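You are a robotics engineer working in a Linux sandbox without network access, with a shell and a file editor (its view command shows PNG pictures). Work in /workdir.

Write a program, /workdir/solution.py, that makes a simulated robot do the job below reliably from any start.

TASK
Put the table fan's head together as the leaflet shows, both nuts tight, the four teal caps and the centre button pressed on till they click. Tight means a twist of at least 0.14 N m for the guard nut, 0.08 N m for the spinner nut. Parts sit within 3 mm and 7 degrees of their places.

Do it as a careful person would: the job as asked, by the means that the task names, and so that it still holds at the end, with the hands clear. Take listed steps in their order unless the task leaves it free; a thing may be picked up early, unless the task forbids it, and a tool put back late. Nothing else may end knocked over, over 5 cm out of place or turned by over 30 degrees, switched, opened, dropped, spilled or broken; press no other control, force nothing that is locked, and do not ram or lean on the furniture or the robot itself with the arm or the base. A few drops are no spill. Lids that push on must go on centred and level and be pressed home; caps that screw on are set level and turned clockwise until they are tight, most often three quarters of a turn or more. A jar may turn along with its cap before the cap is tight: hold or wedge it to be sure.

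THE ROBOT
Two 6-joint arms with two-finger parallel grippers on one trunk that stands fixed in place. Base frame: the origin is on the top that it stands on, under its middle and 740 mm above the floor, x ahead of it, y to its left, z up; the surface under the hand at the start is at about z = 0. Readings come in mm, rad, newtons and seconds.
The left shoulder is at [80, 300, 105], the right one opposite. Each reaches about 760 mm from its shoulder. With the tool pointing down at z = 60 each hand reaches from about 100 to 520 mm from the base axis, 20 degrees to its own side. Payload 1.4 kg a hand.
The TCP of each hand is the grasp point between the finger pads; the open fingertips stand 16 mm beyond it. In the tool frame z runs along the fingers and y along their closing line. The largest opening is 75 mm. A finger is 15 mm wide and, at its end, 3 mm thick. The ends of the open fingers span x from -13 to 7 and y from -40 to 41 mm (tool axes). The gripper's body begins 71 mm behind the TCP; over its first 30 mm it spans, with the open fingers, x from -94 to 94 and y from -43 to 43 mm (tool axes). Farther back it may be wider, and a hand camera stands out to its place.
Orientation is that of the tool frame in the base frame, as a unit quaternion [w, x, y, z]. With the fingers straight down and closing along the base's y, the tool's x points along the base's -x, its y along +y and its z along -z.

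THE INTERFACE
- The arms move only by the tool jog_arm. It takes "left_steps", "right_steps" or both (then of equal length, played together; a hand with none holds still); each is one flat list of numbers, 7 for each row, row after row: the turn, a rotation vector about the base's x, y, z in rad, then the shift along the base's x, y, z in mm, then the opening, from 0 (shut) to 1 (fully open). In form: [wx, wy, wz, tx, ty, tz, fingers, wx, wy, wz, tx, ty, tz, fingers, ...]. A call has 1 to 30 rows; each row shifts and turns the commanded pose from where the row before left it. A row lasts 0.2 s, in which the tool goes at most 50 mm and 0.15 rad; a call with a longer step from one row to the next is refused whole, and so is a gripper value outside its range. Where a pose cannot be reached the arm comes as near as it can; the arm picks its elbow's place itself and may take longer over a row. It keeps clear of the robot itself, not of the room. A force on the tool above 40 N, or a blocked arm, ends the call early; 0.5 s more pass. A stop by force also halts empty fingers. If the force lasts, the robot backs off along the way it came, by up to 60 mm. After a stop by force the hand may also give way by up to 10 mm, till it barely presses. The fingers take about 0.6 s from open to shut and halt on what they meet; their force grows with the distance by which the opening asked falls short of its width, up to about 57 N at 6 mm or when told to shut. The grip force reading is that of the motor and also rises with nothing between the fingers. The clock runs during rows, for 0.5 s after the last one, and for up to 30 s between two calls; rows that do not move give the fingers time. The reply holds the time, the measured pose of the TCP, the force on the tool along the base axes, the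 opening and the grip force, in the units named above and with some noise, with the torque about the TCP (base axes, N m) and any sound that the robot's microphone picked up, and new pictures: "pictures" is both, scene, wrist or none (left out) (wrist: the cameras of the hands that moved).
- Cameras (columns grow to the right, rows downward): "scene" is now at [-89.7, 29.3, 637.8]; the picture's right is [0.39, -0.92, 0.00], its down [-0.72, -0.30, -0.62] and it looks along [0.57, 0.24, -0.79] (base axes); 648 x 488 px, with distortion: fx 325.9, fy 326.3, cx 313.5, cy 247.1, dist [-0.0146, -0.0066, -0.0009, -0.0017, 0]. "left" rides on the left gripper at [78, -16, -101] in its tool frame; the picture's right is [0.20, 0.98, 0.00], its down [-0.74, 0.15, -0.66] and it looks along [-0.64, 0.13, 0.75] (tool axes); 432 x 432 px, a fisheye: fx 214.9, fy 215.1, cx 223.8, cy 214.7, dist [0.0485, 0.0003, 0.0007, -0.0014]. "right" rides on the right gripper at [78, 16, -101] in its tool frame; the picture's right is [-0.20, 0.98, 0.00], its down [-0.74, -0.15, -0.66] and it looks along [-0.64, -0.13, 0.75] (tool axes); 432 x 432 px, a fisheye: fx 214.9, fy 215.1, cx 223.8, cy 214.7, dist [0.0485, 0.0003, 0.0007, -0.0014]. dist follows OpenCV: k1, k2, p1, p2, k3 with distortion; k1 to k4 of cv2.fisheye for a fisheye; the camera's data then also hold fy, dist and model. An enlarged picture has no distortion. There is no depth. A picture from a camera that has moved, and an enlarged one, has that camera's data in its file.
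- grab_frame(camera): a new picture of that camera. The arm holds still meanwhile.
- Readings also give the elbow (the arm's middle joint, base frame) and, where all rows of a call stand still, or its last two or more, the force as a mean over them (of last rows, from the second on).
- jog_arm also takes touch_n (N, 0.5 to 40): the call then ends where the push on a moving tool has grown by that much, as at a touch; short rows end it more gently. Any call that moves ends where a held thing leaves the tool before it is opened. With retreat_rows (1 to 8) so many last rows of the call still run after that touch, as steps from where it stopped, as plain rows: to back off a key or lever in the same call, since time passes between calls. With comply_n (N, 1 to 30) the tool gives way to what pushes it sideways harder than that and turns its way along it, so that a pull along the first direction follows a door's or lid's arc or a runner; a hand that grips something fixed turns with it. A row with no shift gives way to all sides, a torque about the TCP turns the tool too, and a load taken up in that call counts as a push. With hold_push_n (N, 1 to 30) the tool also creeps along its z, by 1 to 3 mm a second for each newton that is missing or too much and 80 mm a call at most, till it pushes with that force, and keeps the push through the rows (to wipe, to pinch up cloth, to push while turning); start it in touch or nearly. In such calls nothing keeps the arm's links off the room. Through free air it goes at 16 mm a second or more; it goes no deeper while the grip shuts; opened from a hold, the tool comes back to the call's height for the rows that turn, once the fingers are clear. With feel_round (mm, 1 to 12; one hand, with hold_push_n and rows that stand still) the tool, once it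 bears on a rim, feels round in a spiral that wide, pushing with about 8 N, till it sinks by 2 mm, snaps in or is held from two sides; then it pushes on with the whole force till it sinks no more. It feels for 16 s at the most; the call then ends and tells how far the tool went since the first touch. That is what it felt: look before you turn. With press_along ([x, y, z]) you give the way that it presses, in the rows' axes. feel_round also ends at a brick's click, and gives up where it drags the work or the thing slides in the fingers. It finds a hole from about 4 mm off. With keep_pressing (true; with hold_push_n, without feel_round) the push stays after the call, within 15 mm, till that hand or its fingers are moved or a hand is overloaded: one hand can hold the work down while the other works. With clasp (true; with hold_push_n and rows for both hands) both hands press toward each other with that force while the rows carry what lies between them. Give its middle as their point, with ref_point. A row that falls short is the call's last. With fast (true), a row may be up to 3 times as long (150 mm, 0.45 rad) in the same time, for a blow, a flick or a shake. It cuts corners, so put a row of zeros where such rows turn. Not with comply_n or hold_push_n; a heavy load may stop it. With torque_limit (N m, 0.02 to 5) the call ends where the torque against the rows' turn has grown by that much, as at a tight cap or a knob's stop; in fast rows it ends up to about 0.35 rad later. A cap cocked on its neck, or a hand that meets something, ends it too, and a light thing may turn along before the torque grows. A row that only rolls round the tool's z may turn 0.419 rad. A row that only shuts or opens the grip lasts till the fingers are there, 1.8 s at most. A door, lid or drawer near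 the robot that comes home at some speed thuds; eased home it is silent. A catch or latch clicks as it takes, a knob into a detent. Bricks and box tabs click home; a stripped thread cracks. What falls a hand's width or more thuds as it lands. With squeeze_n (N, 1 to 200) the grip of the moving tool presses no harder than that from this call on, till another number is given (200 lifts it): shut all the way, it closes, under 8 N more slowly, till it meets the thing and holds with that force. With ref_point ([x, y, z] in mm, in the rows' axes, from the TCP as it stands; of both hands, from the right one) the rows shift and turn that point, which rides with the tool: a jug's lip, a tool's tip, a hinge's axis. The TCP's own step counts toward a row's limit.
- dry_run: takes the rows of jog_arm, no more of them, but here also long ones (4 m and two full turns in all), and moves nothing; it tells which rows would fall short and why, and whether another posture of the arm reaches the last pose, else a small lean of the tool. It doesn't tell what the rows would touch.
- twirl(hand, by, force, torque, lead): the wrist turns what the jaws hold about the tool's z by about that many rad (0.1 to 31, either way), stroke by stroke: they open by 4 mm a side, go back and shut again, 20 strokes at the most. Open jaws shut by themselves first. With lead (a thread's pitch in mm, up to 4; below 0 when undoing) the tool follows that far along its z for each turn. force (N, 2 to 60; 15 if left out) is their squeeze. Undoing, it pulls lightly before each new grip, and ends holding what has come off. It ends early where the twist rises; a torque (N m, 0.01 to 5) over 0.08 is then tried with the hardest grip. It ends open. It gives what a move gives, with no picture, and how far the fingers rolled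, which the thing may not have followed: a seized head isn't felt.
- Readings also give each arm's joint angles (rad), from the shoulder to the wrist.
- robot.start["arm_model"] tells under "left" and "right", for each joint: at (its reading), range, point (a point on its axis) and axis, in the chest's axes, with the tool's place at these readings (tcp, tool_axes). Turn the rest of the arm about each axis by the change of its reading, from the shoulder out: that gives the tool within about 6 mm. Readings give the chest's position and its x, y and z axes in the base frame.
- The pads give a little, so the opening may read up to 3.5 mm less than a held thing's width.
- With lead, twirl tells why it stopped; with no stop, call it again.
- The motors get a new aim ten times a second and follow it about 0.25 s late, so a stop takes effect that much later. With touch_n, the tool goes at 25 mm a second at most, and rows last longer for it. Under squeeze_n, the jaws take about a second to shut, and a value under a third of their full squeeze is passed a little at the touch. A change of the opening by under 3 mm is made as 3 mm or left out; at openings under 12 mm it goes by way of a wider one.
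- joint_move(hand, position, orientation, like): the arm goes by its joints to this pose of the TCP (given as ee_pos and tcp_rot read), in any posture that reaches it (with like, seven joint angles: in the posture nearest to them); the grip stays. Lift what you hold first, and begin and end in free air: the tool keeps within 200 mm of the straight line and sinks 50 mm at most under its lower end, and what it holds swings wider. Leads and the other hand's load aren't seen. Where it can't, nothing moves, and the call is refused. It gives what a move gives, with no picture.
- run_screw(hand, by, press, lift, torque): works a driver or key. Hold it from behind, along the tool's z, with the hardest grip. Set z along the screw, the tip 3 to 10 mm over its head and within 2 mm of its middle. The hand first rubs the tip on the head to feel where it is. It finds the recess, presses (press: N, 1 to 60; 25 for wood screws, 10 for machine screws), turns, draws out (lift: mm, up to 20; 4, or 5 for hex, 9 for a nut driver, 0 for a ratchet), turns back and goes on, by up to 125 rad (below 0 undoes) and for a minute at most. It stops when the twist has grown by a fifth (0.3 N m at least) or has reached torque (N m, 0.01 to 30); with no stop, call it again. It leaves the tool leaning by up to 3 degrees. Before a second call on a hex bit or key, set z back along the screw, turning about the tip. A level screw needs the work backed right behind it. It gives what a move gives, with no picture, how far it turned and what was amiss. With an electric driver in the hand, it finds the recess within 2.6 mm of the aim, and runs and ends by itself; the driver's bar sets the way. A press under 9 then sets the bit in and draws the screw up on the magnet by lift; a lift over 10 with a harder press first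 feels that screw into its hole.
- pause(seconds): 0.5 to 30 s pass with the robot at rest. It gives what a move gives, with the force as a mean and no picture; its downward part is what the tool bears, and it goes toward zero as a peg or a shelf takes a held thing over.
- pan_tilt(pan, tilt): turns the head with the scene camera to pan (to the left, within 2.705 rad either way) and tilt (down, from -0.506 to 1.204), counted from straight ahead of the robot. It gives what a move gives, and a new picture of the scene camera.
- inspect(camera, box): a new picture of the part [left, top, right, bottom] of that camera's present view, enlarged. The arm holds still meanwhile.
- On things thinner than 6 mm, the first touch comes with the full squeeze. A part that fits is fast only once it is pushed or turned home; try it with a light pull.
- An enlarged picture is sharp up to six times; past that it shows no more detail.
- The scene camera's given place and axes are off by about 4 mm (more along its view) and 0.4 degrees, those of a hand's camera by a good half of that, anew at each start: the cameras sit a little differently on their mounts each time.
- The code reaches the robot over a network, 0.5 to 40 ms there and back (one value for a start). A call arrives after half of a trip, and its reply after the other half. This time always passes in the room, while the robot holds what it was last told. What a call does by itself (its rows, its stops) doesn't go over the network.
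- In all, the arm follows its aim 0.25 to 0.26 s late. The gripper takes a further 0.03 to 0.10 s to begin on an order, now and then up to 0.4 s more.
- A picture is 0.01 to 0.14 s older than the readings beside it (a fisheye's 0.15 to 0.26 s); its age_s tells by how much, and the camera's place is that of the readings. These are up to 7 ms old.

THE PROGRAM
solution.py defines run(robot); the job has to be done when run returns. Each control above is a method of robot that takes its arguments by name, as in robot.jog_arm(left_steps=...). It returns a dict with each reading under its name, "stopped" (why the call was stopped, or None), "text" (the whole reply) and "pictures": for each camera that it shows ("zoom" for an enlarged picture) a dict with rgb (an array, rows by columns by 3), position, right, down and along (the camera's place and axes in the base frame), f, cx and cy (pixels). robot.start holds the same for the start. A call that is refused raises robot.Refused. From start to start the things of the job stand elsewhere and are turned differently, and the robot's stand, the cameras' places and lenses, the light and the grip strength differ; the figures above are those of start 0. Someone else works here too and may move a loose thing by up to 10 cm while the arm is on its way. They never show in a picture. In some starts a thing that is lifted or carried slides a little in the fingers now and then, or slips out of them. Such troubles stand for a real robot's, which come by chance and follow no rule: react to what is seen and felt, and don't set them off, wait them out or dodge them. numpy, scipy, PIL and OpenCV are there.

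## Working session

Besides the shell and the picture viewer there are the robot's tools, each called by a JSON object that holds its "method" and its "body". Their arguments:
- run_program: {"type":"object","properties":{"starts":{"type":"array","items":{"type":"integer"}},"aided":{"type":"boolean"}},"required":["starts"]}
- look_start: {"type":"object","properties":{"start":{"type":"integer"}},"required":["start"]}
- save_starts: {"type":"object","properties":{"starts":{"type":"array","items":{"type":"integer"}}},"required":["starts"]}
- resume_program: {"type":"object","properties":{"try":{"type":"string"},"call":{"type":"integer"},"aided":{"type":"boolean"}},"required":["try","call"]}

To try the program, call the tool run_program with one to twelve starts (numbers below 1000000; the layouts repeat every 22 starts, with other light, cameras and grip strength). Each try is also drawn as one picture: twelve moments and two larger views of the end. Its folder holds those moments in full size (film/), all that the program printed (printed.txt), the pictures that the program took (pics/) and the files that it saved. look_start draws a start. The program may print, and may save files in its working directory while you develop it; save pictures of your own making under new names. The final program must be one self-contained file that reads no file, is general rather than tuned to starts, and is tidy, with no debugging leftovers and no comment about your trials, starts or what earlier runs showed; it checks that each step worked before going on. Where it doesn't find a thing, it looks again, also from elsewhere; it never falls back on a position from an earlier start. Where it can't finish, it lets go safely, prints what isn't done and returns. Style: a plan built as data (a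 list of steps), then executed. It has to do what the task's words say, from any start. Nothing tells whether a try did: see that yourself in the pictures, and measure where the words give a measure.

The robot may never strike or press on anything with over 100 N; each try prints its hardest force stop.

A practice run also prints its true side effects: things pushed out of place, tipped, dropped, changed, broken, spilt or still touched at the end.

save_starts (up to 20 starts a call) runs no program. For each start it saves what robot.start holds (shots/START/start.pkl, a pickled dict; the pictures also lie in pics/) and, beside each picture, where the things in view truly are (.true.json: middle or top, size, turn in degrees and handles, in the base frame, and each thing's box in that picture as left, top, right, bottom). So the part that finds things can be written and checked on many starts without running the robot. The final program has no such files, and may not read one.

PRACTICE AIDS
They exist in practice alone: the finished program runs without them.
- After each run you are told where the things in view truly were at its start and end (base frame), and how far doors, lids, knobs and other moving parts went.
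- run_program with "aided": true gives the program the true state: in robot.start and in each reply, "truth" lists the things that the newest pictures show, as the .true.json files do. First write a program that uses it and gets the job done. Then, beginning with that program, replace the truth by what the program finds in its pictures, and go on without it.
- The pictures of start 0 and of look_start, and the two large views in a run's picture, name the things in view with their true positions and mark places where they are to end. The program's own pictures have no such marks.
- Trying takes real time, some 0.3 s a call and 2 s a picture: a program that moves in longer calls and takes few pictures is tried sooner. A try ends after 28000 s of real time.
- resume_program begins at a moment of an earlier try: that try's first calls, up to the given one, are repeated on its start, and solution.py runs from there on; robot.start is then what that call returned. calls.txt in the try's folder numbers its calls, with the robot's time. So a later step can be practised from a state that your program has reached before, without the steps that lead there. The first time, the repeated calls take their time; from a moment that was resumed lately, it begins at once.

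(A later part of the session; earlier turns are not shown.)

```bash
cd /workdir/dev; cat i_grip.py
```

```text
# ---------------------------------------------------------------- taking parts and putting them down

HELD = (1.5, 1.5, 1.5, 0.04, 0.04, 0.04)
SLID = (5, 5, 5, 0.2, 0.2, 0.2)
LEANS = np.array([0, 8, 16, 22, 26, 30, 33, 37, 41, 45, 49, 52, 55]) * DEG


class Grip:
    """Where the fingertips take a part (one of the points, in its frame), how wide it is there, and the best lean.

    The fingers open by so much beyond that width to take the part, and to let go of it.
    """

    def __init__(self, points, width, lean, squeeze, spare=(14.0, 14.0)):
        self.points, self.width, self.lean, self.squeeze = np.array(points, float), width, lean * DEG, squeeze
        self.opening, self.parting = width + np.array(spare)


GRIPS = {
    REAR_GUARD: Grip([at + 35.5 * UP for at in PIN_PLACES], 6, 41, 200, (22, 22)),
    GUARD_NUT: Grip([(0, 0, 3.5)], 39, 30, 30),
    SPACER: Grip([(0, 0, 3)], 15, 30, 25),
    PROPELLER: Grip([(0, 0, 13)], 30, 33, 40),
    SPINNER_NUT: Grip([(0, 0, 3)], 25, 30, 30),
    FRONT_GUARD: Grip([(0, 0, 37.5)], 44, 33, 40),
    CAP: Grip([(0, 0, 7.2)], 15, 33, 25, (11, 6)),
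    BUTTON: Grip([(0, 0, 7.5)], 34, 33, 25),
}


class Seat:
    """Where a part belongs on its host.

    On its way down the part passes gates (height over the seat, how closely it must be lined up there), the last one with
    the push (N); it lies by itself at the height rest. A keyed part fits again after each quarter turn. swing is how the
    hand had best be turned there, and slack how far the fingers may reach into the bulk around it.
    """

    def __init__(self, host, place, gates, rest=0.0, push=2.5, keyed=False, swing=0.0, slack=2.0):
        self.host, self.local, self.gates, self.rest, self.push = host, pose(place), gates, rest, push
        self.keyed, self.swing, self.slack, self.rise = keyed, swing * DEG, slack, gates[0][0] + 8
        self.part, self.misses, self.failures = None, 0, 0

    @property
    def at(self):
        return self.host.at @ self.local

    def receive(self, part, height=0.0, angle=0.0):
        """From now on the part counts as sitting here, that high and turned by about the angle."""
        part.host, part.local = self.host, self.local @ upright(height * UP, angle - self.keyed * wrap(angle, 90 * DEG))


def spot_seat(place):
    """A seat on the bare board."""
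    return Seat(Part(None, pose(place)), (0, 0, 0), [(6, 2.0)])


class Handler(Finder):
    """Takes parts and carries them."""

    def merit(self, tool, rise, points, rings, least=3.0, best_swing=0.0):
        """How well the tool can stand here and rise; None if it cannot."""
        merit = 0.0
        for height in (rise, 0):
            joints = self.arm.solve(shifted(tool, height * UP), self.arm.home, 0.03)
            if joints is None:
                return None
            merit += 10 * min(self.arm.room(joints), 0.25)
        there, rings = carry(tool, points), rings[rings[:, 5] > carry(tool, TIP)[2] - 1]
        low = there[np.linalg.norm(there - carry(tool, TIP), axis=1) > 60, 2].min() - BOARD
        room = min(low, *(clearance(there + height * UP, rings, 12) for height in (0, 15, 30, 50, 75)))
        swing = wrap(stance_of(tool)[0] - self.arm.bearing(tool[:3, 3]))
        return merit + room - (4.5 if best_swing else 1.5) * abs(swing - best_swing) if room > least else None

    def set_ways(self, part, in_hand, seat):
        """The tool's poses that put a part on its seat, the best first, each with its merit."""
        if seat.keyed:
            turns = np.arange(4) * 90 * DEG
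        else:
            turns = self.arm.bearing(seat.at[:3, 3]) - stance_of(seat.at @ inverse(in_hand))[0] + np.arange(-75, 76, 15) * DEG
        rings = rings_of(self.others(part))
        points, rings = self.bulk.points(GRIPS[part.kind].parting), rings[rings[:, 5] > seat.at[2, 3] + 2]
        ways = []
        for tool in (seat.at @ upright((0, 0, 0), angle) @ inverse(in_hand) for angle in turns):
            merit = self.merit(tool, seat.rise, points, rings, -seat.slack, seat.swing)
            view = clearance(np.linspace(carry(tool, TIP), (tool @ self.hand.mount)[:3, 3], 30)[4:], rings, 4.0)
            if merit is not None and view > -2.5:
                ways.append((merit + 1.5 * (view - 4), tool))
        return best_first(ways)

    def grips(self, part, rings, leans=LEANS):
        """The tool's poses that take a part, the best first, each with its merit."""
        grip, ways = GRIPS[part.kind], []
        points = self.bulk.points(grip.opening)
        for point in carry(part.at, grip.points):
            if part.tipped:
                azimuths = math.atan2(part.at[1, 2], part.at[0, 2]) + np.array([0, math.pi])
            else:
                azimuths = self.arm.bearing(point) + np.arange(-75, 76, 15) * DEG
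            for tool in (gripping(point, azimuth, lean) for azimuth in azimuths for lean in leans):
                merit = self.merit(tool, 15, points, rings)
                if merit is not None:
                    ways.append((merit - 0.3 * abs(stance_of(inverse(part.at) @ tool)[1] - grip.lean) / DEG, tool))
        return best_first(ways)

    def ways_to_take(self, part, seat):
        """The tool's poses that take the part so that it can be put on the seat, the best first, each with its merit."""
        ways, onward = [], {}
        for merit, tool in self.grips(part, rings_of(self.others(part))):
            key = len(onward) if seat.keyed else round(stance_of(inverse(part.at) @ tool)[1] / DEG)
            if key not in onward:
                onward[key] = self.set_ways(part, inverse(tool) @ part.at, seat)
            ways += [(merit + further, tool) for further, _ in onward[key][:1]]
        return best_first(ways)

    def way_to_take(self, part, seat):
        """The best of those ways that the robot agrees to, or None."""
        for merit, tool in self.ways_to_take(part, seat)[:30]:
            low = self.arm.solve(tool, self.arm.home)
            high = self.raised(tool, low, 100)
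            if high is not None and self.allowed([self.hand.here(), high, low]):
                say('way', part.kind.name, f'merit {merit:.1f}', np.array(stance_of(tool)) / DEG)
                return tool
        return None

    def reach_for(self, part, tool):
        """Lowers the open fingers round the part by sight; tells whether it was where the tool's pose takes it."""
        hand, planned = self.hand, part.at
        point, stance = carry(inverse(part.at) @ tool, TIP), stance_of(tool)
        hand.opening = GRIPS[part.kind].opening
        self.travel(self.arm.true_pose(self.raised(tool, self.arm.solve(tool, self.arm.home), carry(tool, TIP)[2] + 32)))
        for reach, rise in ((12, 15), (4, 0)):
            if not self.sight_lying(part, reach):
                self.rise(20)
                self.search(part)
                return False
            if np.linalg.norm(carry(part.at, point) - carry(planned, point)) > 8:
                return False
            hand.settle(gripping(carry(part.at, point) + rise * UP, *stance), *((2.0, 3.0) if rise else (0.7, 1.0)))
        return True

    def take(self, part, seat):
        """Takes the part and lifts it; where no grip suits the seat, the part is first put in a handier place."""
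        hand, grip = self.hand, GRIPS[part.kind]
        for _ in range(6):
            tool = self.way_to_take(part, seat)
            if tool is None and seat.host.kind is None:
                break
            if tool is None:
                self.move_aside(part, seat)
            elif self.reach_for(part, tool):
                state(self, ' down')
                hand.set_fingers(0, squeeze_n=grip.squeeze)
                state(self, ' shut')
                if part.kind is SPACER and part.place[2] > BOARD + PEG_SHOULDER / 2 and not self.all_of(PEG):
                    self.parts.append(Part(PEG, pose(np.r_[part.place[:2], BOARD])))
                self.held, self.in_hand = part, inverse(hand.at) @ part.at
                self.check_grip()
                hand.glide(shifted(hand.at, 15 * UP), 6.0)
                self.check_hold()
                return
        raise Trouble(f"no way to take the {part.kind.name}")

    def has_hold(self):
        return self.held is not None and self.hand.width > 0.55 * GRIPS[self.held.kind].width - 1.5

    def check_grip(self):
        if not self.has_hold():
            raise Trouble(f"the {self.held.kind.name} is not between the fingers")

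    def check_hold(self):
        """Finds how the held part sits in the fingers; gives the picture in which that showed."""
        part, hand = self.held, self.hand
        self.check_grip()
        part.at = hand.at @ self.in_hand
        fit, view = self.sight(part, 3, HELD)
        if fit.quality < LOOKS[part.kind].trusted:
            guesses = [hand.at @ pose(TIP, turn([0, angle * DEG, 0])) @ pose(-TIP) @ self.in_hand for angle in (0, -7, 7, -15, 15, -25, 25)]
            fit, view = max((fit, view), self.sight(part, 10, SLID, guesses), key=lambda found: found[0].quality)
        say(' held', f'{fit.quality:.2f}', gap(fit.at, part.at) * K6, hand.width)
        if fit.quality > 0.3:
            part.at, self.in_hand = fit.at, inverse(hand.at) @ fit.at
        return view

    def bring(self, seat):
        """Carries the held part to above its seat; gives the angle at which it is to go on."""
        for _, tool in self.set_ways(self.held, self.in_hand, seat)[:5]:
            above = shifted(tool, seat.rise * UP)
            if self.allowed([self.hand.here(), self.arm.solve(above, self.arm.home), self.arm.solve(tool, self.arm.home)]):
                self.travel(above)
                return yaw_of(inverse(seat.at) @ tool @ self.in_hand)
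        raise Trouble(f"no way to set the {self.held.kind.name}")

    def release(self):
        """Opens the fingers and lifts them off."""
        part, hand = self.held, self.hand
        part.at, self.held = hand.at @ self.in_hand, None
        hand.set_fingers(GRIPS[part.kind].parting)
        state(self, ' open')
        self.rise(22)

    def is_handy(self, part, others):
        """Whether the part can be taken well from where it lies, even with the guards on."""
        cage = Part(CAGE, pose(REAR_GUARD_FOOT * UP), self.housing)
        if np.linalg.norm((part.place - cage.place)[:2]) < CAGE.radius + part.kind.radius + 3:
            return False
        ways = self.grips(part, rings_of(others + [cage]), LEANS[4:10])
        return bool(ways) and ways[0][0] > 7

    def suits(self, part, spot, seat):
        """Whether the part can be put on the spot, and taken from there well: for the seat, or at any later time."""
        if not (self.set_ways(part, self.in_hand, spot) if self.held is part else self.ways_to_take(part, spot)):
            return False
        lying, part.at = part.at, spot.at
        handy = part.kind.radius > 60 or (self.ways_to_take(part, seat) if seat else self.is_handy(part, self.others(part)))
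        part.at = lying
        return bool(handy)

    def free_spot(self, part, seat):
        """A seat on the bare board near the part that suits it."""
        radius, others = part.kind.radius, self.others(part)
        bare = band_mean(self.bare.astype(np.float32), 0, min(radius, 40) + 12) > 0.97
        distance = np.linalg.norm(GRID - self.arm.pivots[0, :2], axis=-1)
        places = GRID[bare & (distance > 270) & (distance < 600)][::7]
        room = np.min([np.linalg.norm(places - other.place[:2], axis=1) - radius - (115 if other is self.housing else other.kind.radius)
                       for other in others], 0)
        cost = np.linalg.norm(places - part.place[:2], axis=1) - 6 * np.minimum(room, 32)
        tried = []
        for place in places[room > 12][np.argsort(cost[room > 12])]:
            if len(tried) < 25 and all(np.linalg.norm(place - before) > 25 + 2 * len(tried) for before in tried):
                tried.append(place)
                if self.suits(part, spot := spot_seat(np.r_[place, BOARD]), seat):
                    return spot
        raise Trouble(f"no room on the board for the {part.kind.name}")

    def put_down(self, seat):
        """Stands the held part on a spot of the board."""
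        part, hand = self.held, self.hand
        angle = self.bring(seat)
        self.check_hold()
        tool = seat.at @ upright((0, 0, 0), angle) @ inverse(self.in_hand)
        hand.settle(shifted(tool, 4 * UP), 2.0, 1.5)
        tool[:2, 3] = hand.at[:2, 3]
        hand.follow([tool, tool], 3.0, [0, 0.7])
        state(self, ' put')
        self.release()
        if not self.sight_lying(part, 8):
            self.search(part)

    def move_aside(self, part, seat=None):
        spot = self.free_spot(part, seat)
        say('aside', part.kind.name, part.place, spot.at[:3, 3])
        if self.held is not part:
            self.take(part, spot)
        self.put_down(spot)

    def clear_the_way(self):
        """Moves those parts aside that the guards would put out of reach."""
        for part in list(self.parts):
            near = np.linalg.norm((part.place - self.housing.place)[:2]) < 160
            if near and part.kind in (GUARD_NUT, SPINNER_NUT, SPACER, CAP, BUTTON) and not self.is_handy(part, [self.housing]):
                self.move_aside(part)
```

```bash
cd /workdir/dev; cat j_fit.py n_plan.py
```

```text
# ---------------------------------------------------------------- fitting parts

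HOST = np.array([1.5, 1.5, 1.5, 0.01, 0.01, 0.02])
ALL_ROUND = np.vstack([np.eye(3), -np.eye(3), [(x, y, z) for x in (-0.7, 0.7) for y in (-0.7, 0.7) for z in (-0.7, 0.7)]])
STROKE, STROKE_LEAN, NUT_GRIP, PITCH = 56 * DEG, 30 * DEG, 4.2, 1.0


class Fitter(Handler):
    """Sets parts on their seats, screws them tight and presses them home."""

    def seen_seat(self, seat, close):
        """The seat's pose as it shows from here, in a picture of its host and in the close one."""
        host, mesh, screens = seat.host, seat.host.kind.mesh, self.screens(seat.host)
        fit, view = self.sight(host, 3, HOST)
        for far in (1, 2):
            if view is not None and (far == 1 or fit.quality < 0.4):
                fits = [refine([view], mesh, shifted(host.at, 2.5 * far * way), host.at, far * HOST, screens, (8, 6, 4, 3, 2)) for way in ALL_ROUND]
                fit = max(fit, *fits, key=lambda found: found.quality)
        if fit.quality < 0.33:
            say(' host lost', f'{fit.quality:.2f}')
            return seat.at
        fit = refine([view, close or view], mesh, fit.at, host.at, HOST, screens, (14, 8, 5, 3, 2))
        say(' host', f'{fit.quality:.2f}', gap(fit.at, host.at) * K6)
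        host.local = host.local @ upright((0, 0, 0), 0.5 * yaw_of(inverse(host.at) @ fit.at))
        return fit.at @ seat.local

    def line_up(self, seat, angle, gate, within, aside=(0, 0, 0)):
        """Brings the held part, turned by the angle, by sight to just over a gate; gives its pose on the seat."""
        for tries_left in range(6, -1, -1):
            home = self.seen_seat(seat, self.check_hold()) @ upright(aside, angle)
            if not seat.keyed:
                home = home @ upright((0, 0, 0), yaw_of(inverse(home) @ self.held.at))
            miss = gap(self.held.at, home @ pose(gate * UP))
            say(' miss', miss * K6)
            off, height = math.hypot(*miss[:2]), miss[2]
            if math.hypot(*miss[3:5]) > 6 * DEG:
                raise Trouble(f"the {self.held.kind.name} has slid in the fingers")
            if not tries_left or off < within * (1.5 - tries_left / 12) and 0 < height < 4.5 and np.linalg.norm(miss[3:]) < 1.5 * DEG:
                return home
            height = 5.0 if off > within + 1.5 or height < 0.5 else min(max(height - 1.5, 2.2), 3.0)
            self.hand.settle(home @ pose((gate + height) * UP) @ inverse(self.in_hand), 0.7 * within, 1.5, 5)

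    def lower(self, seat, home):
        """Lets the held part down through the last gate; tells whether it then shows on its seat."""
        hand, gate = self.hand, seat.gates[-1][0]
        entry, near, end = (home @ pose(max(height, seat.rest) * UP) @ inverse(self.in_hand) for height in (gate - 3.5, seat.rest + 3, 0))
        hand.sink(entry, seat.push)
        state(self, ' entered')
        if end[2, 3] + 1 < hand.at[2, 3] < entry[2, 3] + 2 and entry[2, 3] > end[2, 3]:
            hand.glide(near if near[2, 3] < hand.at[2, 3] else shifted(end, (hand.at[2, 3] - end[2, 3]) * UP), 4.0)
            hand.sink(end, seat.push)
            state(self, ' lowered')
        there = carry(inverse(self.seen_seat(seat, self.check_hold())), self.held.place)
        say(' over', there)
        return there[2] < seat.rest + min(1.3, (gate - seat.rest) / 2)

    def set_on(self, part, seat):
        """Takes the part and lets it down on its seat; it stays in the fingers."""
        if self.held is part and (seat.failures % 2 == 0 or not self.set_ways(part, self.in_hand, seat)):
            self.move_aside(part, seat)
        seat.failures += 1
        if self.held is not part:
            self.take(part, seat)
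        angle = self.bring(seat)
        for gate, (below, _) in zip(seat.gates, seat.gates[1:]):
            home = self.line_up(seat, angle, *gate)
            self.hand.trim()
            self.hand.glide(home @ pose((below + 6) * UP) @ inverse(self.in_hand), 4.0)
        for _ in range(4):
            aside = min(seat.misses // 2, 3) * 0.5 * heading(2.4 * seat.misses)
            home = self.line_up(seat, angle, *seat.gates[-1], aside)
            if self.lower(seat, home):
                return
            seat.misses += 1
            self.ease()
            self.hand.settle(home @ pose((seat.gates[-1][0] + 6) * UP) @ inverse(self.in_hand), 2.0, 1.5)
        raise Trouble(f"the {part.kind.name} does not go on")

    def ease(self):
        """Takes the push off."""
        self.hand.follow([self.hand.at], 10.0)

    def seen_on(self, part, seat):
        """Where the part, with the fingers off it, shows in its seat's frame; None if it does not show."""
        kind = part.kind
        fit, view = self.sight(part, 4, HELD, [part.at] if kind.radius > 30 else turned(part.at, kind, 3))
        if fit.quality < 0.8 * LOOKS[kind].trusted:
            say(' on', kind.name, 'lost', f'{fit.quality:.2f}')
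            return None
        there = inverse(self.seen_seat(seat, view)) @ fit.at
        say(' on', kind.name, f'{fit.quality:.2f}', there[:3, 3], f'tilt {tilt_of(there) / DEG:.1f} yaw {yaw_of(there) / DEG:.1f}')
        return there

    def confirm(self, part, seat, height=0.0):
        """Checks by sight that the part, just let go of on its seat, has stayed straight and at most that high over it."""
        for _ in range(3):
            there = self.seen_on(part, seat)
            if there is not None and np.linalg.norm(there[:2, 3]) < 2.5 and there[2, 3] < height + 1.6 and tilt_of(there) < 4 * DEG:
                break
            self.rise(12)
        else:
            if there is not None:
                part.at = seat.at @ there
                raise Trouble(f"the {part.kind.name} does not sit right")
            there = inverse(seat.at) @ part.at
        seat.receive(part, height, yaw_of(there))

    def slip_on(self, part, seat):
        """Puts on a part that lies on its seat by its weight."""
        self.set_on(part, seat)
        self.ease()
        self.release()
        self.confirm(part, seat)

    def close_cage(self, front, seat):
        """Puts the front guard on; from then on both guards are one thing to the camera."""
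        self.slip_on(front, seat)
        self.parts.remove(front)
        seat.host.kind = CAGE

    def arc(self, point, end, lean=STROKE_LEAN):
        """Poses that swing the fingertips about the upright through the point, to the end azimuth or as far as the arm gets."""
        poses, joints, start = [], self.hand.joints, stance_of(self.hand.at)[0]
        for azimuth in np.linspace(start, end, 1 + math.ceil(abs(end - start) / 0.135 + 1e-6))[1:]:
            joints = self.arm.solve(gripping(point, azimuth, lean), joints, 0.01)
            if joints is None:
                break
            poses.append(gripping(point, azimuth, lean))
        return poses

    def start_thread(self, nut, seat):
        """Sets the nut on its thread and turns it till it holds against a light pull."""
        hand, bearing = self.hand, self.arm.bearing(seat.at[:3, 3])
        self.set_on(nut, seat)
        for _ in range(3):
            point, (azimuth, lean) = hand.tip, stance_of(hand.at)
            poses = [hand.at] + self.arc(point, bearing - STROKE, lean)
            hand.follow(poses, 20.0, [3.0] * len(poses))
            state(self, ' started')
            self.ease()
            low = hand.at
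            hand.follow([low], 10.0, [-1.3], after=2)
            state(self, ' pulled')
            caught = hand.at[2, 3] - low[2, 3] < 3
            hand.follow([low] + ([] if caught else self.arc(point, azimuth, lean)), 20.0)
            if caught:
                self.release()
                seat.receive(nut, seat.rest)
                return
        raise Trouble(f"the {nut.kind.name} does not catch its thread")

    def screw(self, nut, seat, twist):
        """Runs the nut down its thread, stroke by stroke, and tightens it with the twist (N m)."""
        hand, bearing, opening = self.hand, self.arm.bearing(nut.place), GRIPS[nut.kind].width + 13
        height, stiff, hand.opening = (inverse(seat.at) @ nut.at)[2, 3], False, opening
        azimuth = np.clip(stance_of(hand.at)[0], bearing - 40 * DEG, bearing + 40 * DEG)
        self.travel(gripping(nut.place + 20 * UP, azimuth, STROKE_LEAN))
        hand.settle(gripping(nut.place + NUT_GRIP * UP, azimuth, STROKE_LEAN), 1.5, 2.0)
        for stroke in range(45):
            point, hand.opening = seat.at[:3, 3] + (height + NUT_GRIP) * UP, opening
            hand.follow(self.arc(point, bearing + STROKE), 30.0, before=1)
            if stiff or stroke % 4 == 0:
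                hand.trim(0.5)
                there = self.seen_on(nut, seat)
                height = height if there is None else max(there[2, 3], 0.0)
            if stiff and height < 1.3:
                if self.tighten(point, twist):
                    hand.set_fingers(opening)
                    self.rise(22)
                    seat.receive(nut)
                    return
                stiff = False
            else:
                hand.opening = 0.0
                hand.follow(self.arc(point, bearing - STROKE), 30.0, before=1, after=2, squeeze_n=14, torque_limit=0.6 * twist)
                state(self, f' stroke {stroke}')
                stiff, height = bool(hand.stopped), max(0.0, height - PITCH * STROKE / math.pi)
            seat.receive(nut, height)
        raise Trouble(f"the {nut.kind.name} does not get tight")

    def tighten(self, point, twist):
        """Turns on in small steps till the twist has twice been felt; tells whether it was."""
        hand, felt = self.hand, 0
        hand.set_fingers(0, squeeze_n=35)
        azimuth = stance_of(hand.at)[0]
        for step in range(1, 26):
            hand.follow([gripping(point, azimuth - step * 4 * DEG, STROKE_LEAN)], 10.0, after=2)
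            felt = felt + 1 if hand.moment[2] > twist else 0
            say('  twist', step * 4, f'{(azimuth - stance_of(hand.at)[0]) / DEG:.1f}', hand.moment, hand.width)
            if felt == 2:
                break
        self.ease()
        return felt == 2

    def push_home(self, most):
        """Pushes straight down, harder and harder up to most (N), till a click is heard; tells whether one was."""
        hand, start = self.hand, self.hand.at
        for push in np.arange(7, most, 2.0):
            if not hand.has_clicked():
                hand.follow([shifted(start, (hand.at[2, 3] - start[2, 3] - 0.5) * UP)], 6.0, [push], after=3)
                state(self, f' push {push}')
        hand.follow([start], 10.0)
        return hand.has_clicked()

    def snap_on(self, part, seat, most):
        """Sets the part on and presses it till it clicks: first in the fingers, and failing that with their tips."""
        hand = self.hand
        if part.host is None:
            hand.sounds.clear()
            self.set_on(part, seat)
            clicked = self.push_home(most)
            self.release()
            if clicked:
                self.seen_on(part, seat)
                seat.receive(part)
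                return
            self.confirm(part, seat, seat.rest)
        self.press_top(part, seat, most + 4)

    def snap_cap_on(self, seat, most):
        """Presses on that one of the loose caps which is the handiest for the pin."""
        if seat.part is None:
            caps = [cap for cap in self.all_of(CAP) if cap.host is None]
            seat.part = best_first(((self.ways_to_take(cap, seat) or [(-99, None)])[0][0], cap) for cap in caps)[0][1]
        self.snap_on(seat.part, seat, most)

    def press_top(self, part, seat, most):
        hand, top = self.hand, carry(part.at, part.kind.height * UP)
        points, rings = self.bulk.points(0), rings_of(self.others(part))
        tools = [gripping(top, self.arm.bearing(top) + swing * DEG, lean) for swing in range(-60, 61, 15) for lean in LEANS[4:]]
        ways = best_first((self.merit(tool, 12, points, rings), tool) for tool in tools)
        if not ways:
            raise Trouble(f"no way to press the {part.kind.name}")
        hand.opening = 0.0
        self.travel(shifted(ways[0][1], 12 * UP))
        fit, _ = self.sight(part, 4, HELD)
        if fit.quality < 0.8 * LOOKS[part.kind].trusted:
            raise Trouble(f"the {part.kind.name} does not show on its seat")
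        tool = shifted(ways[0][1], fit.at[:3, 3] - part.place)
        hand.settle(shifted(tool, 4 * UP), 1.0, 2.0)
        hand.follow([tool, tool], 4.0, [0, 3.0], after=2)
        clicked = self.push_home(most)
        self.rise(22)
        there = self.seen_on(part, seat)
        if not clicked and (there is None or there[2, 3] > seat.rest / 3):
            raise Trouble(f"the {part.kind.name} does not click")
        seat.receive(part)

    def recover(self):
        """Brings things into a known state after a step has gone wrong."""
        hand, part = self.hand, self.held
        hand.rest()
        self.ease()
        if part is not None and not self.has_hold():
            part.at, self.held = pose(np.r_[(hand.at @ self.in_hand)[:2, 3], BOARD]), None
            hand.set_fingers(GRIPS[part.kind].opening)
            self.rise(30)
            self.search(part)
        elif part is None:
            hand.set_fingers(hand.width + 10)
            self.rise(22)

    def withdraw(self):
        """Puts down what is still held and takes the hand clear of the fan."""
        if self.has_hold():
            self.move_aside(self.held)
        next(self.charts(LOOKOUTS[-1:] + LOOKOUTS), None)


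# ---------------------------------------------------------------- the job

GUARD_NUT_TWIST, SPINNER_NUT_TWIST = 0.33, 0.22


def preparation(fitter):
    return [
        ("find the housing", fitter.find_housing),
        ("learn the arm's errors", fitter.calibrate),
        ("find the parts", fitter.survey),
        ("clear the way for the guards", fitter.clear_the_way),
    ]


def assembly(fitter):
    """The leaflet's steps, each as its name, its action and that action's arguments."""
    housing = fitter.housing
    rear, guard_nut, spacer, propeller, spinner, front, button = (
        fitter.all_of(kind)[0] for kind in (REAR_GUARD, GUARD_NUT, SPACER, PROPELLER, SPINNER_NUT, FRONT_GUARD, BUTTON))
    collar = Seat(housing, 65 * UP, [(50, 3.0), (12, 0.6)], rest=6.0, swing=45)
    shaft_end = Seat(housing, 107 * UP, [(8, 0.6)], rest=6.4, swing=45)
    return [
        ("put the rear guard on", fitter.slip_on, rear,
         Seat(housing, REAR_GUARD_FOOT * UP, [(53, 2.5), (15, 1.2), (2.5, 0.4)], push=1.0, keyed=True)),
        ("start the guard nut", fitter.start_thread, guard_nut, collar),
        ("tighten the guard nut", fitter.screw, guard_nut, collar, GUARD_NUT_TWIST),
        ("put the spacer on", fitter.slip_on, spacer, Seat(housing, 77 * UP, [(38, 0.6)], push=2.0)),
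        ("put the propeller on", fitter.slip_on, propeller, Seat(housing, 87 * UP, [(28, 0.6)], push=2.0)),
        ("start the spinner nut", fitter.start_thread, spinner, shaft_end),
        ("tighten the spinner nut", fitter.screw, spinner, shaft_end, SPINNER_NUT_TWIST),
        ("put the front guard on", fitter.close_cage, front, Seat(rear, FRONT_GUARD_FOOT * UP, [(14, 0.6)], push=2.0, keyed=True)),
        *[(f"press cap {number} on", fitter.snap_cap_on, Seat(rear, PIN_PLACES[pin] + 37 * UP, [(11, 0.6)], rest=1.4, slack=3.3), 18)
          for number, pin in enumerate((3, 0, 2, 1), 1)],
        ("press the centre button on", fitter.snap_on, button, Seat(rear, (FRONT_GUARD_FOOT + 36.6) * UP, [(5.4, 0.6)], rest=1.4), 28),
    ]


def execute(fitter, steps, tries=6):
    """Does the steps in their order, each one again where it goes wrong; gives the names of those that are not done."""
    for number, (name, action, *arguments) in enumerate(steps):
        for attempt in range(tries):
            try:
                begin(fitter, name)
                if attempt:
                    fitter.recover()
                action(*arguments)
                break
            except (Trouble, fitter.robot.Refused) as trouble:
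                print(f"{name}: {trouble}")
        else:
            return [step[0] for step in steps[number:]]
    return []


def run(robot):
    fitter = Fitter(robot)
    undone = execute(fitter, preparation(fitter))
    undone = undone + ["put the head together"] if undone else execute(fitter, assembly(fitter))
    undone += execute(fitter, [("take the hand clear", fitter.withdraw)])
    print("Not done: " + "; ".join(undone) if undone else "The fan's head is put together.")
```

```bash
cd /workdir/dev; cat h_bench.py g_room.py; cat x_debug.py x6.py dv.py full.py
```

```text
# ---------------------------------------------------------------- looking and moving among the parts

RESTING = (6, 6, 1.5, 0.01, 0.01, 0.3)
TIPPED = (8, 8, 5, 0.2, 0.2, 0.3)


class Bench:
    """The hand among the parts."""

    def __init__(self, robot):
        self.robot, self.hand, self.bulk = robot, Hand(robot), HandBulk()
        self.arm, self.parts, self.housing, self.held, self.in_hand = self.hand.arm, [], None, None, None

    def others(self, *left_out):
        return [part for part in self.parts if part is not self.held and part not in left_out]

    def moving_points(self):
        points = self.bulk.points(max(self.hand.opening, self.hand.width))
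        if self.held:
            points = np.vstack([points, carry(self.in_hand, skin(self.held.kind.mesh, 9.0))])
        return points

    def room_along(self, path, points, rings):
        """The least clearance of the tool's points, from the rings and the board, on a path of joint readings."""
        least = 30.0
        for start, end in zip(path, path[1:]):
            count = 1 + int(np.abs(end - start) @ [50, 50, 35, 20, 15, 10])
            for k in range(count + 1):
                there = carry(self.arm.true_pose(start + (end - start) * k / count), points)
                least = min(least, clearance(there, rings), there[:, 2].min() - BOARD)
        return least

    def allowed(self, path):
        """Whether the robot agrees to the path of joint readings."""
        stops = [start + (end - start) * k / 4 for start, end in zip(path, path[1:]) for k in range(4) if (start != end).any()] + [path[-1]] * 2
        poses = [self.arm.read_pose(joints) for joints in stops]
        try:
            text = self.robot.dry_run(left_steps=self.hand.flat([gap(b, a) for a, b in zip(poses, poses[1:])]))["text"]
        except self.robot.Refused:
            return False
        return "fall short" not in text

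    def raised(self, tool, joints, height):
        """Joint readings with the fingertips at least that high, leaning more or drawn back where need be."""
        tip, (azimuth, lean) = carry(tool, TIP), stance_of(tool)
        if tip[2] >= height:
            return joints
        for more, back in ((0, 0), (5, 0), (10, 0), (15, 10), (10, 30), (20, 30), (10, 60), (25, 60), (15, 100)):
            point = np.r_[tip[:2], height] - back * heading(self.arm.bearing(tip))
            found = self.arm.solve(gripping(point, azimuth, lean + more * DEG), joints, 0.02)
            if found is not None:
                return found
        return None

    def rise(self, by):
        """Lifts the empty fingers straight up."""
        hand = self.hand
        path = [self.raised(hand.at, hand.joints, hand.tip[2] + by * share) for share in (0.5, 1.0)]
        hand.drive([joints for joints in path if joints is not None], 10.0, after=0)

    def climbs(self, joints, height):
        """Paths of joint readings up to the height: straight, or drawing back from the fan first."""
        tool = self.arm.true_pose(joints)
        away = (carry(tool, TIP) - (self.housing.place if self.housing else 0)) * [1, 1, 0]
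        for back in (0, 20, 40) if np.linalg.norm(away) > 60 else (0,):
            aside = shifted(tool, back * away / max(np.linalg.norm(away), 1))
            low = self.arm.solve(aside, joints, 0.02) if back else joints
            high = None if low is None else self.raised(aside, low, height)
            if high is not None:
                yield [joints, low, high]

    def travel(self, goal):
        """Takes the hand to the goal over whatever stands between."""
        ends = [self.hand.here(), self.arm.solve(goal, self.arm.home)]
        if ends[1] is None:
            raise Trouble("a pose is out of reach")
        points, rings = self.moving_points(), rings_of(self.others())

        def lack(path, wanted):
            """How far a path falls short of the wanted clearance; at 1 it is too tight."""
            return max(0.0, wanted - self.room_along(path, points, rings)) / max(1.5, wanted - 3)

        rooms = [self.room_along([joints, joints], points, rings) for joints in ends]
        wanted = [min(12.0, room - 0.2 * abs(room) - 0.3) for room in (rooms[0], max(rooms[1], -2.0))]
        ways = []
        for height in (0, 60, 90, 120, 150, 175, 200, 230):
            legs = [best_first((-lack(path, least), path) for path in self.climbs(joints, height)) for joints, least in zip(ends, wanted)]
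            if all(legs):
                (up_merit, up), (down_merit, down) = legs[0][0], legs[1][0]
                ways.append((min(up_merit, down_merit, -lack([up[-1], down[-1]], 12.0)), up + down[::-1]))
                if ways[-1][0] == 0 and self.allowed(ways[-1][1]):
                    path = ways[-1][1]
                    break
        else:
            path = next((path for merit, path in best_first(ways) if -1 < merit < 0 and self.allowed(path)), None)
            say('tight travel', [round(way[0], 2) for way in ways])
        if path is None:
            raise Trouble("no free way for the hand")
        self.hand.trim(0.5)
        self.hand.drive(path[1:], 22.0 if self.held else 35.0, after=0)
        self.hand.rest()
        self.hand.trim(0.4)

    def screens(self, part):
        """The fingers and the parts that may hide some of this one from the camera."""
        eye, found = (self.hand.at @ self.hand.mount)[:3, 3], [self.hand.fingers()]
        middle, size = part.ball
        for other in self.parts:
            centre, radius = other.ball
            share = np.clip((centre - eye) @ (middle - eye) / np.sum((middle - eye) ** 2), 0, 1)
            if other is not part and np.linalg.norm(eye + share * (middle - eye) - centre) < radius + share * size:
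                found.append(other.screen)
        return found

    def sight(self, part, reach, sigma, guesses=None, level=False, view=None):
        """Fits the part, from the guessed poses, to an enlarged picture of where it is expected."""
        mesh = part.kind.mesh
        view = view or self.hand.zoom(carry(part.at, mesh.points), reach + 2)
        if view is None:
            return Fit(part.at, np.zeros((6, 6)), 0.0, 0), None
        screens = self.screens(part)
        fit = locate(view, mesh, guesses or [part.at], reach, sigma, screens, level)
        show(view, [(mesh, fit.at)], part.kind.name, fit, screens)
        return fit, view

    def sight_lying(self, part, reach):
        """Finds a loose part within reach of where it is thought to lie; tells whether it did."""
        kind, look = part.kind, LOOKS[part.kind]
        standing = not part.tipped and part.place[2] < BOARD + 20
        if not standing:
            fit, _ = self.sight(part, reach, TIPPED)
        else:
            eye, middle = (self.hand.at @ self.hand.mount)[:3, 3], part.ball[0]
            moves = [(middle - eye) * (BOARD + foot - part.place[2]) / (middle - eye)[2] for foot in look.feet]
            guesses = [at for move in moves for at in turned(shifted(part.at, move), kind, 12)]
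            fit, view = self.sight(part, reach, RESTING, guesses, level=True)
            if kind.period and view:
                fit, _ = self.sight(part, 1, RESTING, turned(fit.at, kind, 3), level=True, view=view)
        say(' lying', kind.name, f'{fit.quality:.2f}', fit.count, fit.at[:3, 3], gap(fit.at, part.at) * K6)
        if fit.quality < look.trusted or fit.count < 25:
            return False
        part.at = upright(fit.at[:3, 3], yaw_of(fit.at)) if standing else fit.at
        return True


def best_first(ways):
    """Those pairs of a merit and a way that have a merit, sorted by it."""
    return sorted((way for way in ways if way[0] is not None), key=lambda way: -way[0])


def turned(at, kind, step):
    """The pose at all turns that look different, so close that the part's rim goes about step mm from one to the next."""
    count = math.ceil(kind.period * kind.radius / step) if kind.period else 1
    return [at @ upright((0, 0, 0), wrap(k / count, 1) * (kind.period or 0)) for k in range(count)]


def deepened(at, eye, shares):
    """The pose at several distances along the line of sight."""
    return [shifted(at, (at[:3, 3] - eye) * share) for share in shares]


# ---------------------------------------------------------------- room for the hand

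BOARD = 11.0
TIP = np.array([7.5, 0.0, 16.0])
OWN_SIDE = -60.0
OTHER_SIDE = np.array([(x, OWN_SIDE - 130, 0, 130, 0, 300) for x in range(380, 800, 50)], float)


class Part:
    """A thing and where it was last seen; once it sits on a host, it goes along with that."""

    def __init__(self, kind, local, host=None):
        self.kind, self.local, self.host = kind, local, host

    @property
    def at(self):
        return self.host.at @ self.local if self.host else self.local

    @at.setter
    def at(self, there):
        self.local, self.host = there, None

    @property
    def tipped(self):
        return tilt_of(self.at) > 10 * DEG

    @property
    def place(self):
        return self.at[:3, 3]

    @property
    def screen(self):
        return self.kind.mesh, self.at

    @property
    def ball(self):
        return carry(self.at, UP * self.kind.height / 2), math.hypot(self.kind.radius, self.kind.height / 2)

    def rings(self):
        rings = self.kind.bulk.copy()
        feet = carry(self.at, rings[:, [0, 1, 4]])
        rings[:, 5] += feet[:, 2] - rings[:, 4]
        rings[:, [0, 1, 4]] = feet
        return rings


def rings_of(parts):
    return np.vstack([part.rings() for part in parts] + [OTHER_SIDE])


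def clearance(points, rings, enough=30.0):
    """The least distance from the points to the rings, up to enough; it is below 0 inside them."""
    low, high = points.min(0) - enough, points.max(0) + enough
    rings = rings[(rings[:, :2] + rings[:, 3:4] > low[:2]).all(1) & (rings[:, :2] - rings[:, 3:4] < high[:2]).all(1) & (rings[:, 5] > low[2])]
    points = points[points[:, 2] < rings[:, 5].max(initial=-1e3) + enough]
    if not len(points):
        return enough
    off = np.hypot(points[:, :1] - rings[:, 0], points[:, 1:2] - rings[:, 1])
    beside = np.maximum(np.where(rings[:, 2] > 0, rings[:, 2], -1e3) - off, off - rings[:, 3])
    above = np.maximum(rings[:, 4] - points[:, 2:], points[:, 2:] - rings[:, 5])
    return min(enough, np.where((beside > 0) & (above > 0), np.hypot(beside, above), np.maximum(beside, above)).min())


def strewn(corners, pitch):
    """Points over a quad, at most pitch apart."""
    a, b, c, d = corners
    u, v = (np.linspace(0, 1, 2 + int(max(np.linalg.norm(p), np.linalg.norm(q)) / pitch))
            for p, q in ((b - a, c - d), (d - a, c - b)))
    u, v = (grid.reshape(-1, 1) for grid in np.meshgrid(u, v))
    return (a * (1 - u) + b * u) * (1 - v) + (d * (1 - u) + c * u) * v


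def skin(mesh, pitch):
    points = np.vstack([strewn(corners, pitch) for corners in mesh.points[mesh.quads]])
    return points[np.unique(np.rint(points * 2 / pitch), axis=0, return_index=True)[1]]


def block(low, high):
    (x0, y0, z0), (x1, y1, z1) = low, high
    outline = np.array([(x0, y0), (x1, y0), (x1, y1), (x0, y1)], float)
    middle = np.tile(outline.mean(0), (4, 1))
    return [np.c_[ring, np.full(4, z)] for ring, z in ((middle, z0), (outline, z0), (outline, z1), (middle, z1))]


class HandBulk:
    """Points over the hand, in the tool's frame."""

    def __init__(self):
        camera = [carry(pose((84, -18, -110), turn([0, -42 * DEG, 0])), ring) for ring in block((-13, -14, -13), (13, 14, 13))]
        body = Mesh(block((-95, -45, -95), (10, 45, -62)), lathe([(30, -150), (30, -95)], 12, (-44, 0)),
                    lathe([(0, -215), (45, -215), (45, -150)], 12, (-44, 0)), block((-16, -22, -128), (70, 4, -108)), camera)
        self.body, self.fingers = skin(body, 14.0), skin(finger_mesh(0.02), 7.0)

    def points(self, opening):
        return np.vstack([self.body, self.fingers + np.sign(self.fingers[:, 1:2]) * [0, opening / 2, 0]])


def gripping(point, azimuth, lean):
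    """The tool's pose with the lowest corners of its fingertips to both sides of the point."""
    axes = leaning(azimuth, lean)
    return pose(point - axes @ TIP, axes)


def stance_of(tool):
    """The azimuth and the lean of a tool."""
    azimuth = math.atan2(-tool[0, 1], tool[1, 1])
    return azimuth, math.atan2(tool[:3, 2] @ heading(azimuth), -tool[2, 2])

import os, pickle, time, sys, types, glob, traceback, builtins
np.set_printoptions(formatter={'float': lambda v: f'{v:.2f}'}, linewidth=200)
K6 = np.array([1, 1, 1, 1 / DEG, 1 / DEG, 1 / DEG])
SHOWN = [0]; LOG = open('log.txt', 'w', buffering=1); T0 = time.time(); CURRENT = []
def say(*a): builtins.print(f'[{SHOWN[0]}]', *a, file=LOG)
def print(*a): builtins.print(f'[{SHOWN[0]}]', *a); say('!!', *a)
def show(view, items, name, fit=None, screens=()):
    os.makedirs('dbg', exist_ok=True); SHOWN[0] += 1
    names = {id(k.mesh): k.name for k in globals().values() if isinstance(k, Kind)}
    ref = lambda items: [(names.get(id(m), 2 * m.points[:, 1].__abs__().min()), a) for m, a in items]
    pickle.dump(dict(jpg=cv2.imencode('.jpg', view.rgb, [1, 97])[1], camera=view.camera, focal=view.focal, middle=view.middle, fisheye=view.fisheye,
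                     name=name + (f' q{fit.quality:.2f} n{fit.count}' if fit else ''), items=ref(items), screens=ref(screens), truth=CURRENT[:]), open(f'dbg/{SHOWN[0]:03d}.pkl', 'wb'))
class Counter:
    def __init__(s, robot, n=0): s.r, s.n, s.start, s.Refused = robot, n, robot.start, robot.Refused
    def __getattr__(s, k):
        f = getattr(s.r, k)
        def g(**kw):
            s.n += 1; r = f(**kw)
            if k in ('inspect', 'grab_frame'): CURRENT[:] = r.get('truth') or []
            if k in ('jog_arm', 'pause'):
                extra = [l[:110] for l in r['text'].split('\n') if l[:4] not in ('left', 'righ', 'ches', 'head', '') and l[:2] != 't:']
                if extra: say('   >>', extra)
            return r
        return g
def _module():
    m = types.ModuleType(__name__); m.__dict__.update(globals()); sys.modules[__name__] = m
class _P(pickle.Pickler):
    def persistent_id(s, o):
        if isinstance(o, Kind): return ('kind', o.name)
        if isinstance(o, Counter): return ('robot', '')
        if isinstance(o, HandBulk): return ('bulk', '')
class _U(pickle.Unpickler):
    def find_class(s, m, n):
        return globals()[n] if m in ('<run_path>', '__main__') else super().find_class(m, n)
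    def persistent_load(s, p):
        return s.robot if p[0] == 'robot' else HandBulk() if p[0] == 'bulk' else {k.name: k for k in globals().values() if isinstance(k, Kind)}[p[1]]
def begin(b, name):
    b.hand.reply = dict(t=b.hand.reply['t'], left_gripper_force=0); os.makedirs('ck', exist_ok=True)
    _module(); _P(open(f'ck/{b.robot.n}.pkl', 'wb')).dump((b, b.robot.n, name)); say('==', name, 'call', b.robot.n, f't{b.hand.reply["t"]:.0f} wall{time.time() - T0:.0f} cpu{time.process_time():.0f}')
def restore(robot, run, call):
    _module(); u = _U(open(f'/workdir/runs/{run}/ck/{call}.pkl', 'rb')); u.robot = Counter(robot)
    b, u.robot.n, name = u.load()
    return b, name
def state(b, tag=''):
    h = b.hand; az, ln = stance_of(h.at)
    say(f'{tag} t{h.reply["t"]:.0f} tip', carry(h.at, TIP), f'az{az / DEG:.1f} lean{ln / DEG:.1f} w{h.width} g{h.reply["left_gripper_force"]}', 'F', h.force, 'M', h.moment)
_run = run
def run(robot):
    try: _run(Counter(robot))
    except Exception: print(traceback.format_exc()[-700:])
    say('== end', f'wall{time.time() - T0:.0f} cpu{time.process_time():.0f}')
def resume(robot, name, call, last=None):
    b, step = restore(robot, name, call)
    steps = preparation(b); names = [s[0] for s in steps]
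    if step in names:
        if execute(b, steps[names.index(step):]): return
        step = None
    if not b.all_of(FRONT_GUARD):
        cage = b.all_of(CAGE)[0]; cage.kind = REAR_GUARD; b.parts.append(Part(FRONT_GUARD, np.eye(4))); steps = assembly(b); b.parts.pop(); cage.kind = CAGE
    else: steps = assembly(b)
    names = [s[0] for s in steps]
    print(execute(b, steps[names.index(step) if step else 0:names.index(last) + 1 if last else None]))
    if not last: execute(b, [("withdraw", b.withdraw)])

def run(robot):
    resume(robot, '035_start5', 570)
# usage: dv.py run cols scale numbers...   (a-b ranges allowed; run:number for others)
exec(open('/workdir/dev/tools.py').read())
KN={k.name:k for k in list(globals().values()) if isinstance(k,Kind)}
def rv(run,n):
    d=pickle.load(open(f'/workdir/runs/{run}/dbg/{n:03d}.pkl','rb'))
    v=View(dict(rgb=cv2.imdecode(d['jpg'],1),f=d['focal'][0],fy=d['focal'][1],cx=d['middle'][0],cy=d['middle'][1],model='fisheye' if d['fisheye'] else '',dist=d['fisheye']),d['camera'])
    un=lambda L:[(KN[m].mesh if isinstance(m,str) else finger_mesh(m),a) for m,a in L]
    v.name=f'{run[4:]} {n} '+d['name']; v.items=un(d['items']); v.screens=un(d['screens']); return v
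if __name__=='__main__':
    run,cols,k=sys.argv[1],int(sys.argv[2]),float(sys.argv[3]); ims=[]
    for a in sys.argv[4:]:
        if ':' in a: run,a=a.split(':')
        a=[int(x) for x in a.split('-')]
        for n in range(a[0],a[-1]+1):
            v=rv(run,n); ims.append(draw(v,v.items,k*432/max(v.size),v.screens))
    sheet(ims,cols)
exec(open('/workdir/dev/tools.py').read())
_load('g_room','g_spot','h_bench','h_find','i_grip','j_fit','n_plan')
_src=open('/workdir/dev/x_debug.py').read()
exec(_src[_src.index('class _U'):_src.index('def begin')])
K6 = np.array([1, 1, 1, 1 / DEG, 1 / DEG, 1 / DEG])
say=print
def show(*a,**k): pass
class FakeRobot:
    class Refused(Exception): pass
    def dry_run(s,**k): return dict(text='')
def ck(run,c):
    u=_U(open(f'/workdir/runs/{run}/ck/{c}.pkl','rb')); u.robot=FakeRobot()
    return u.load()[0]
```

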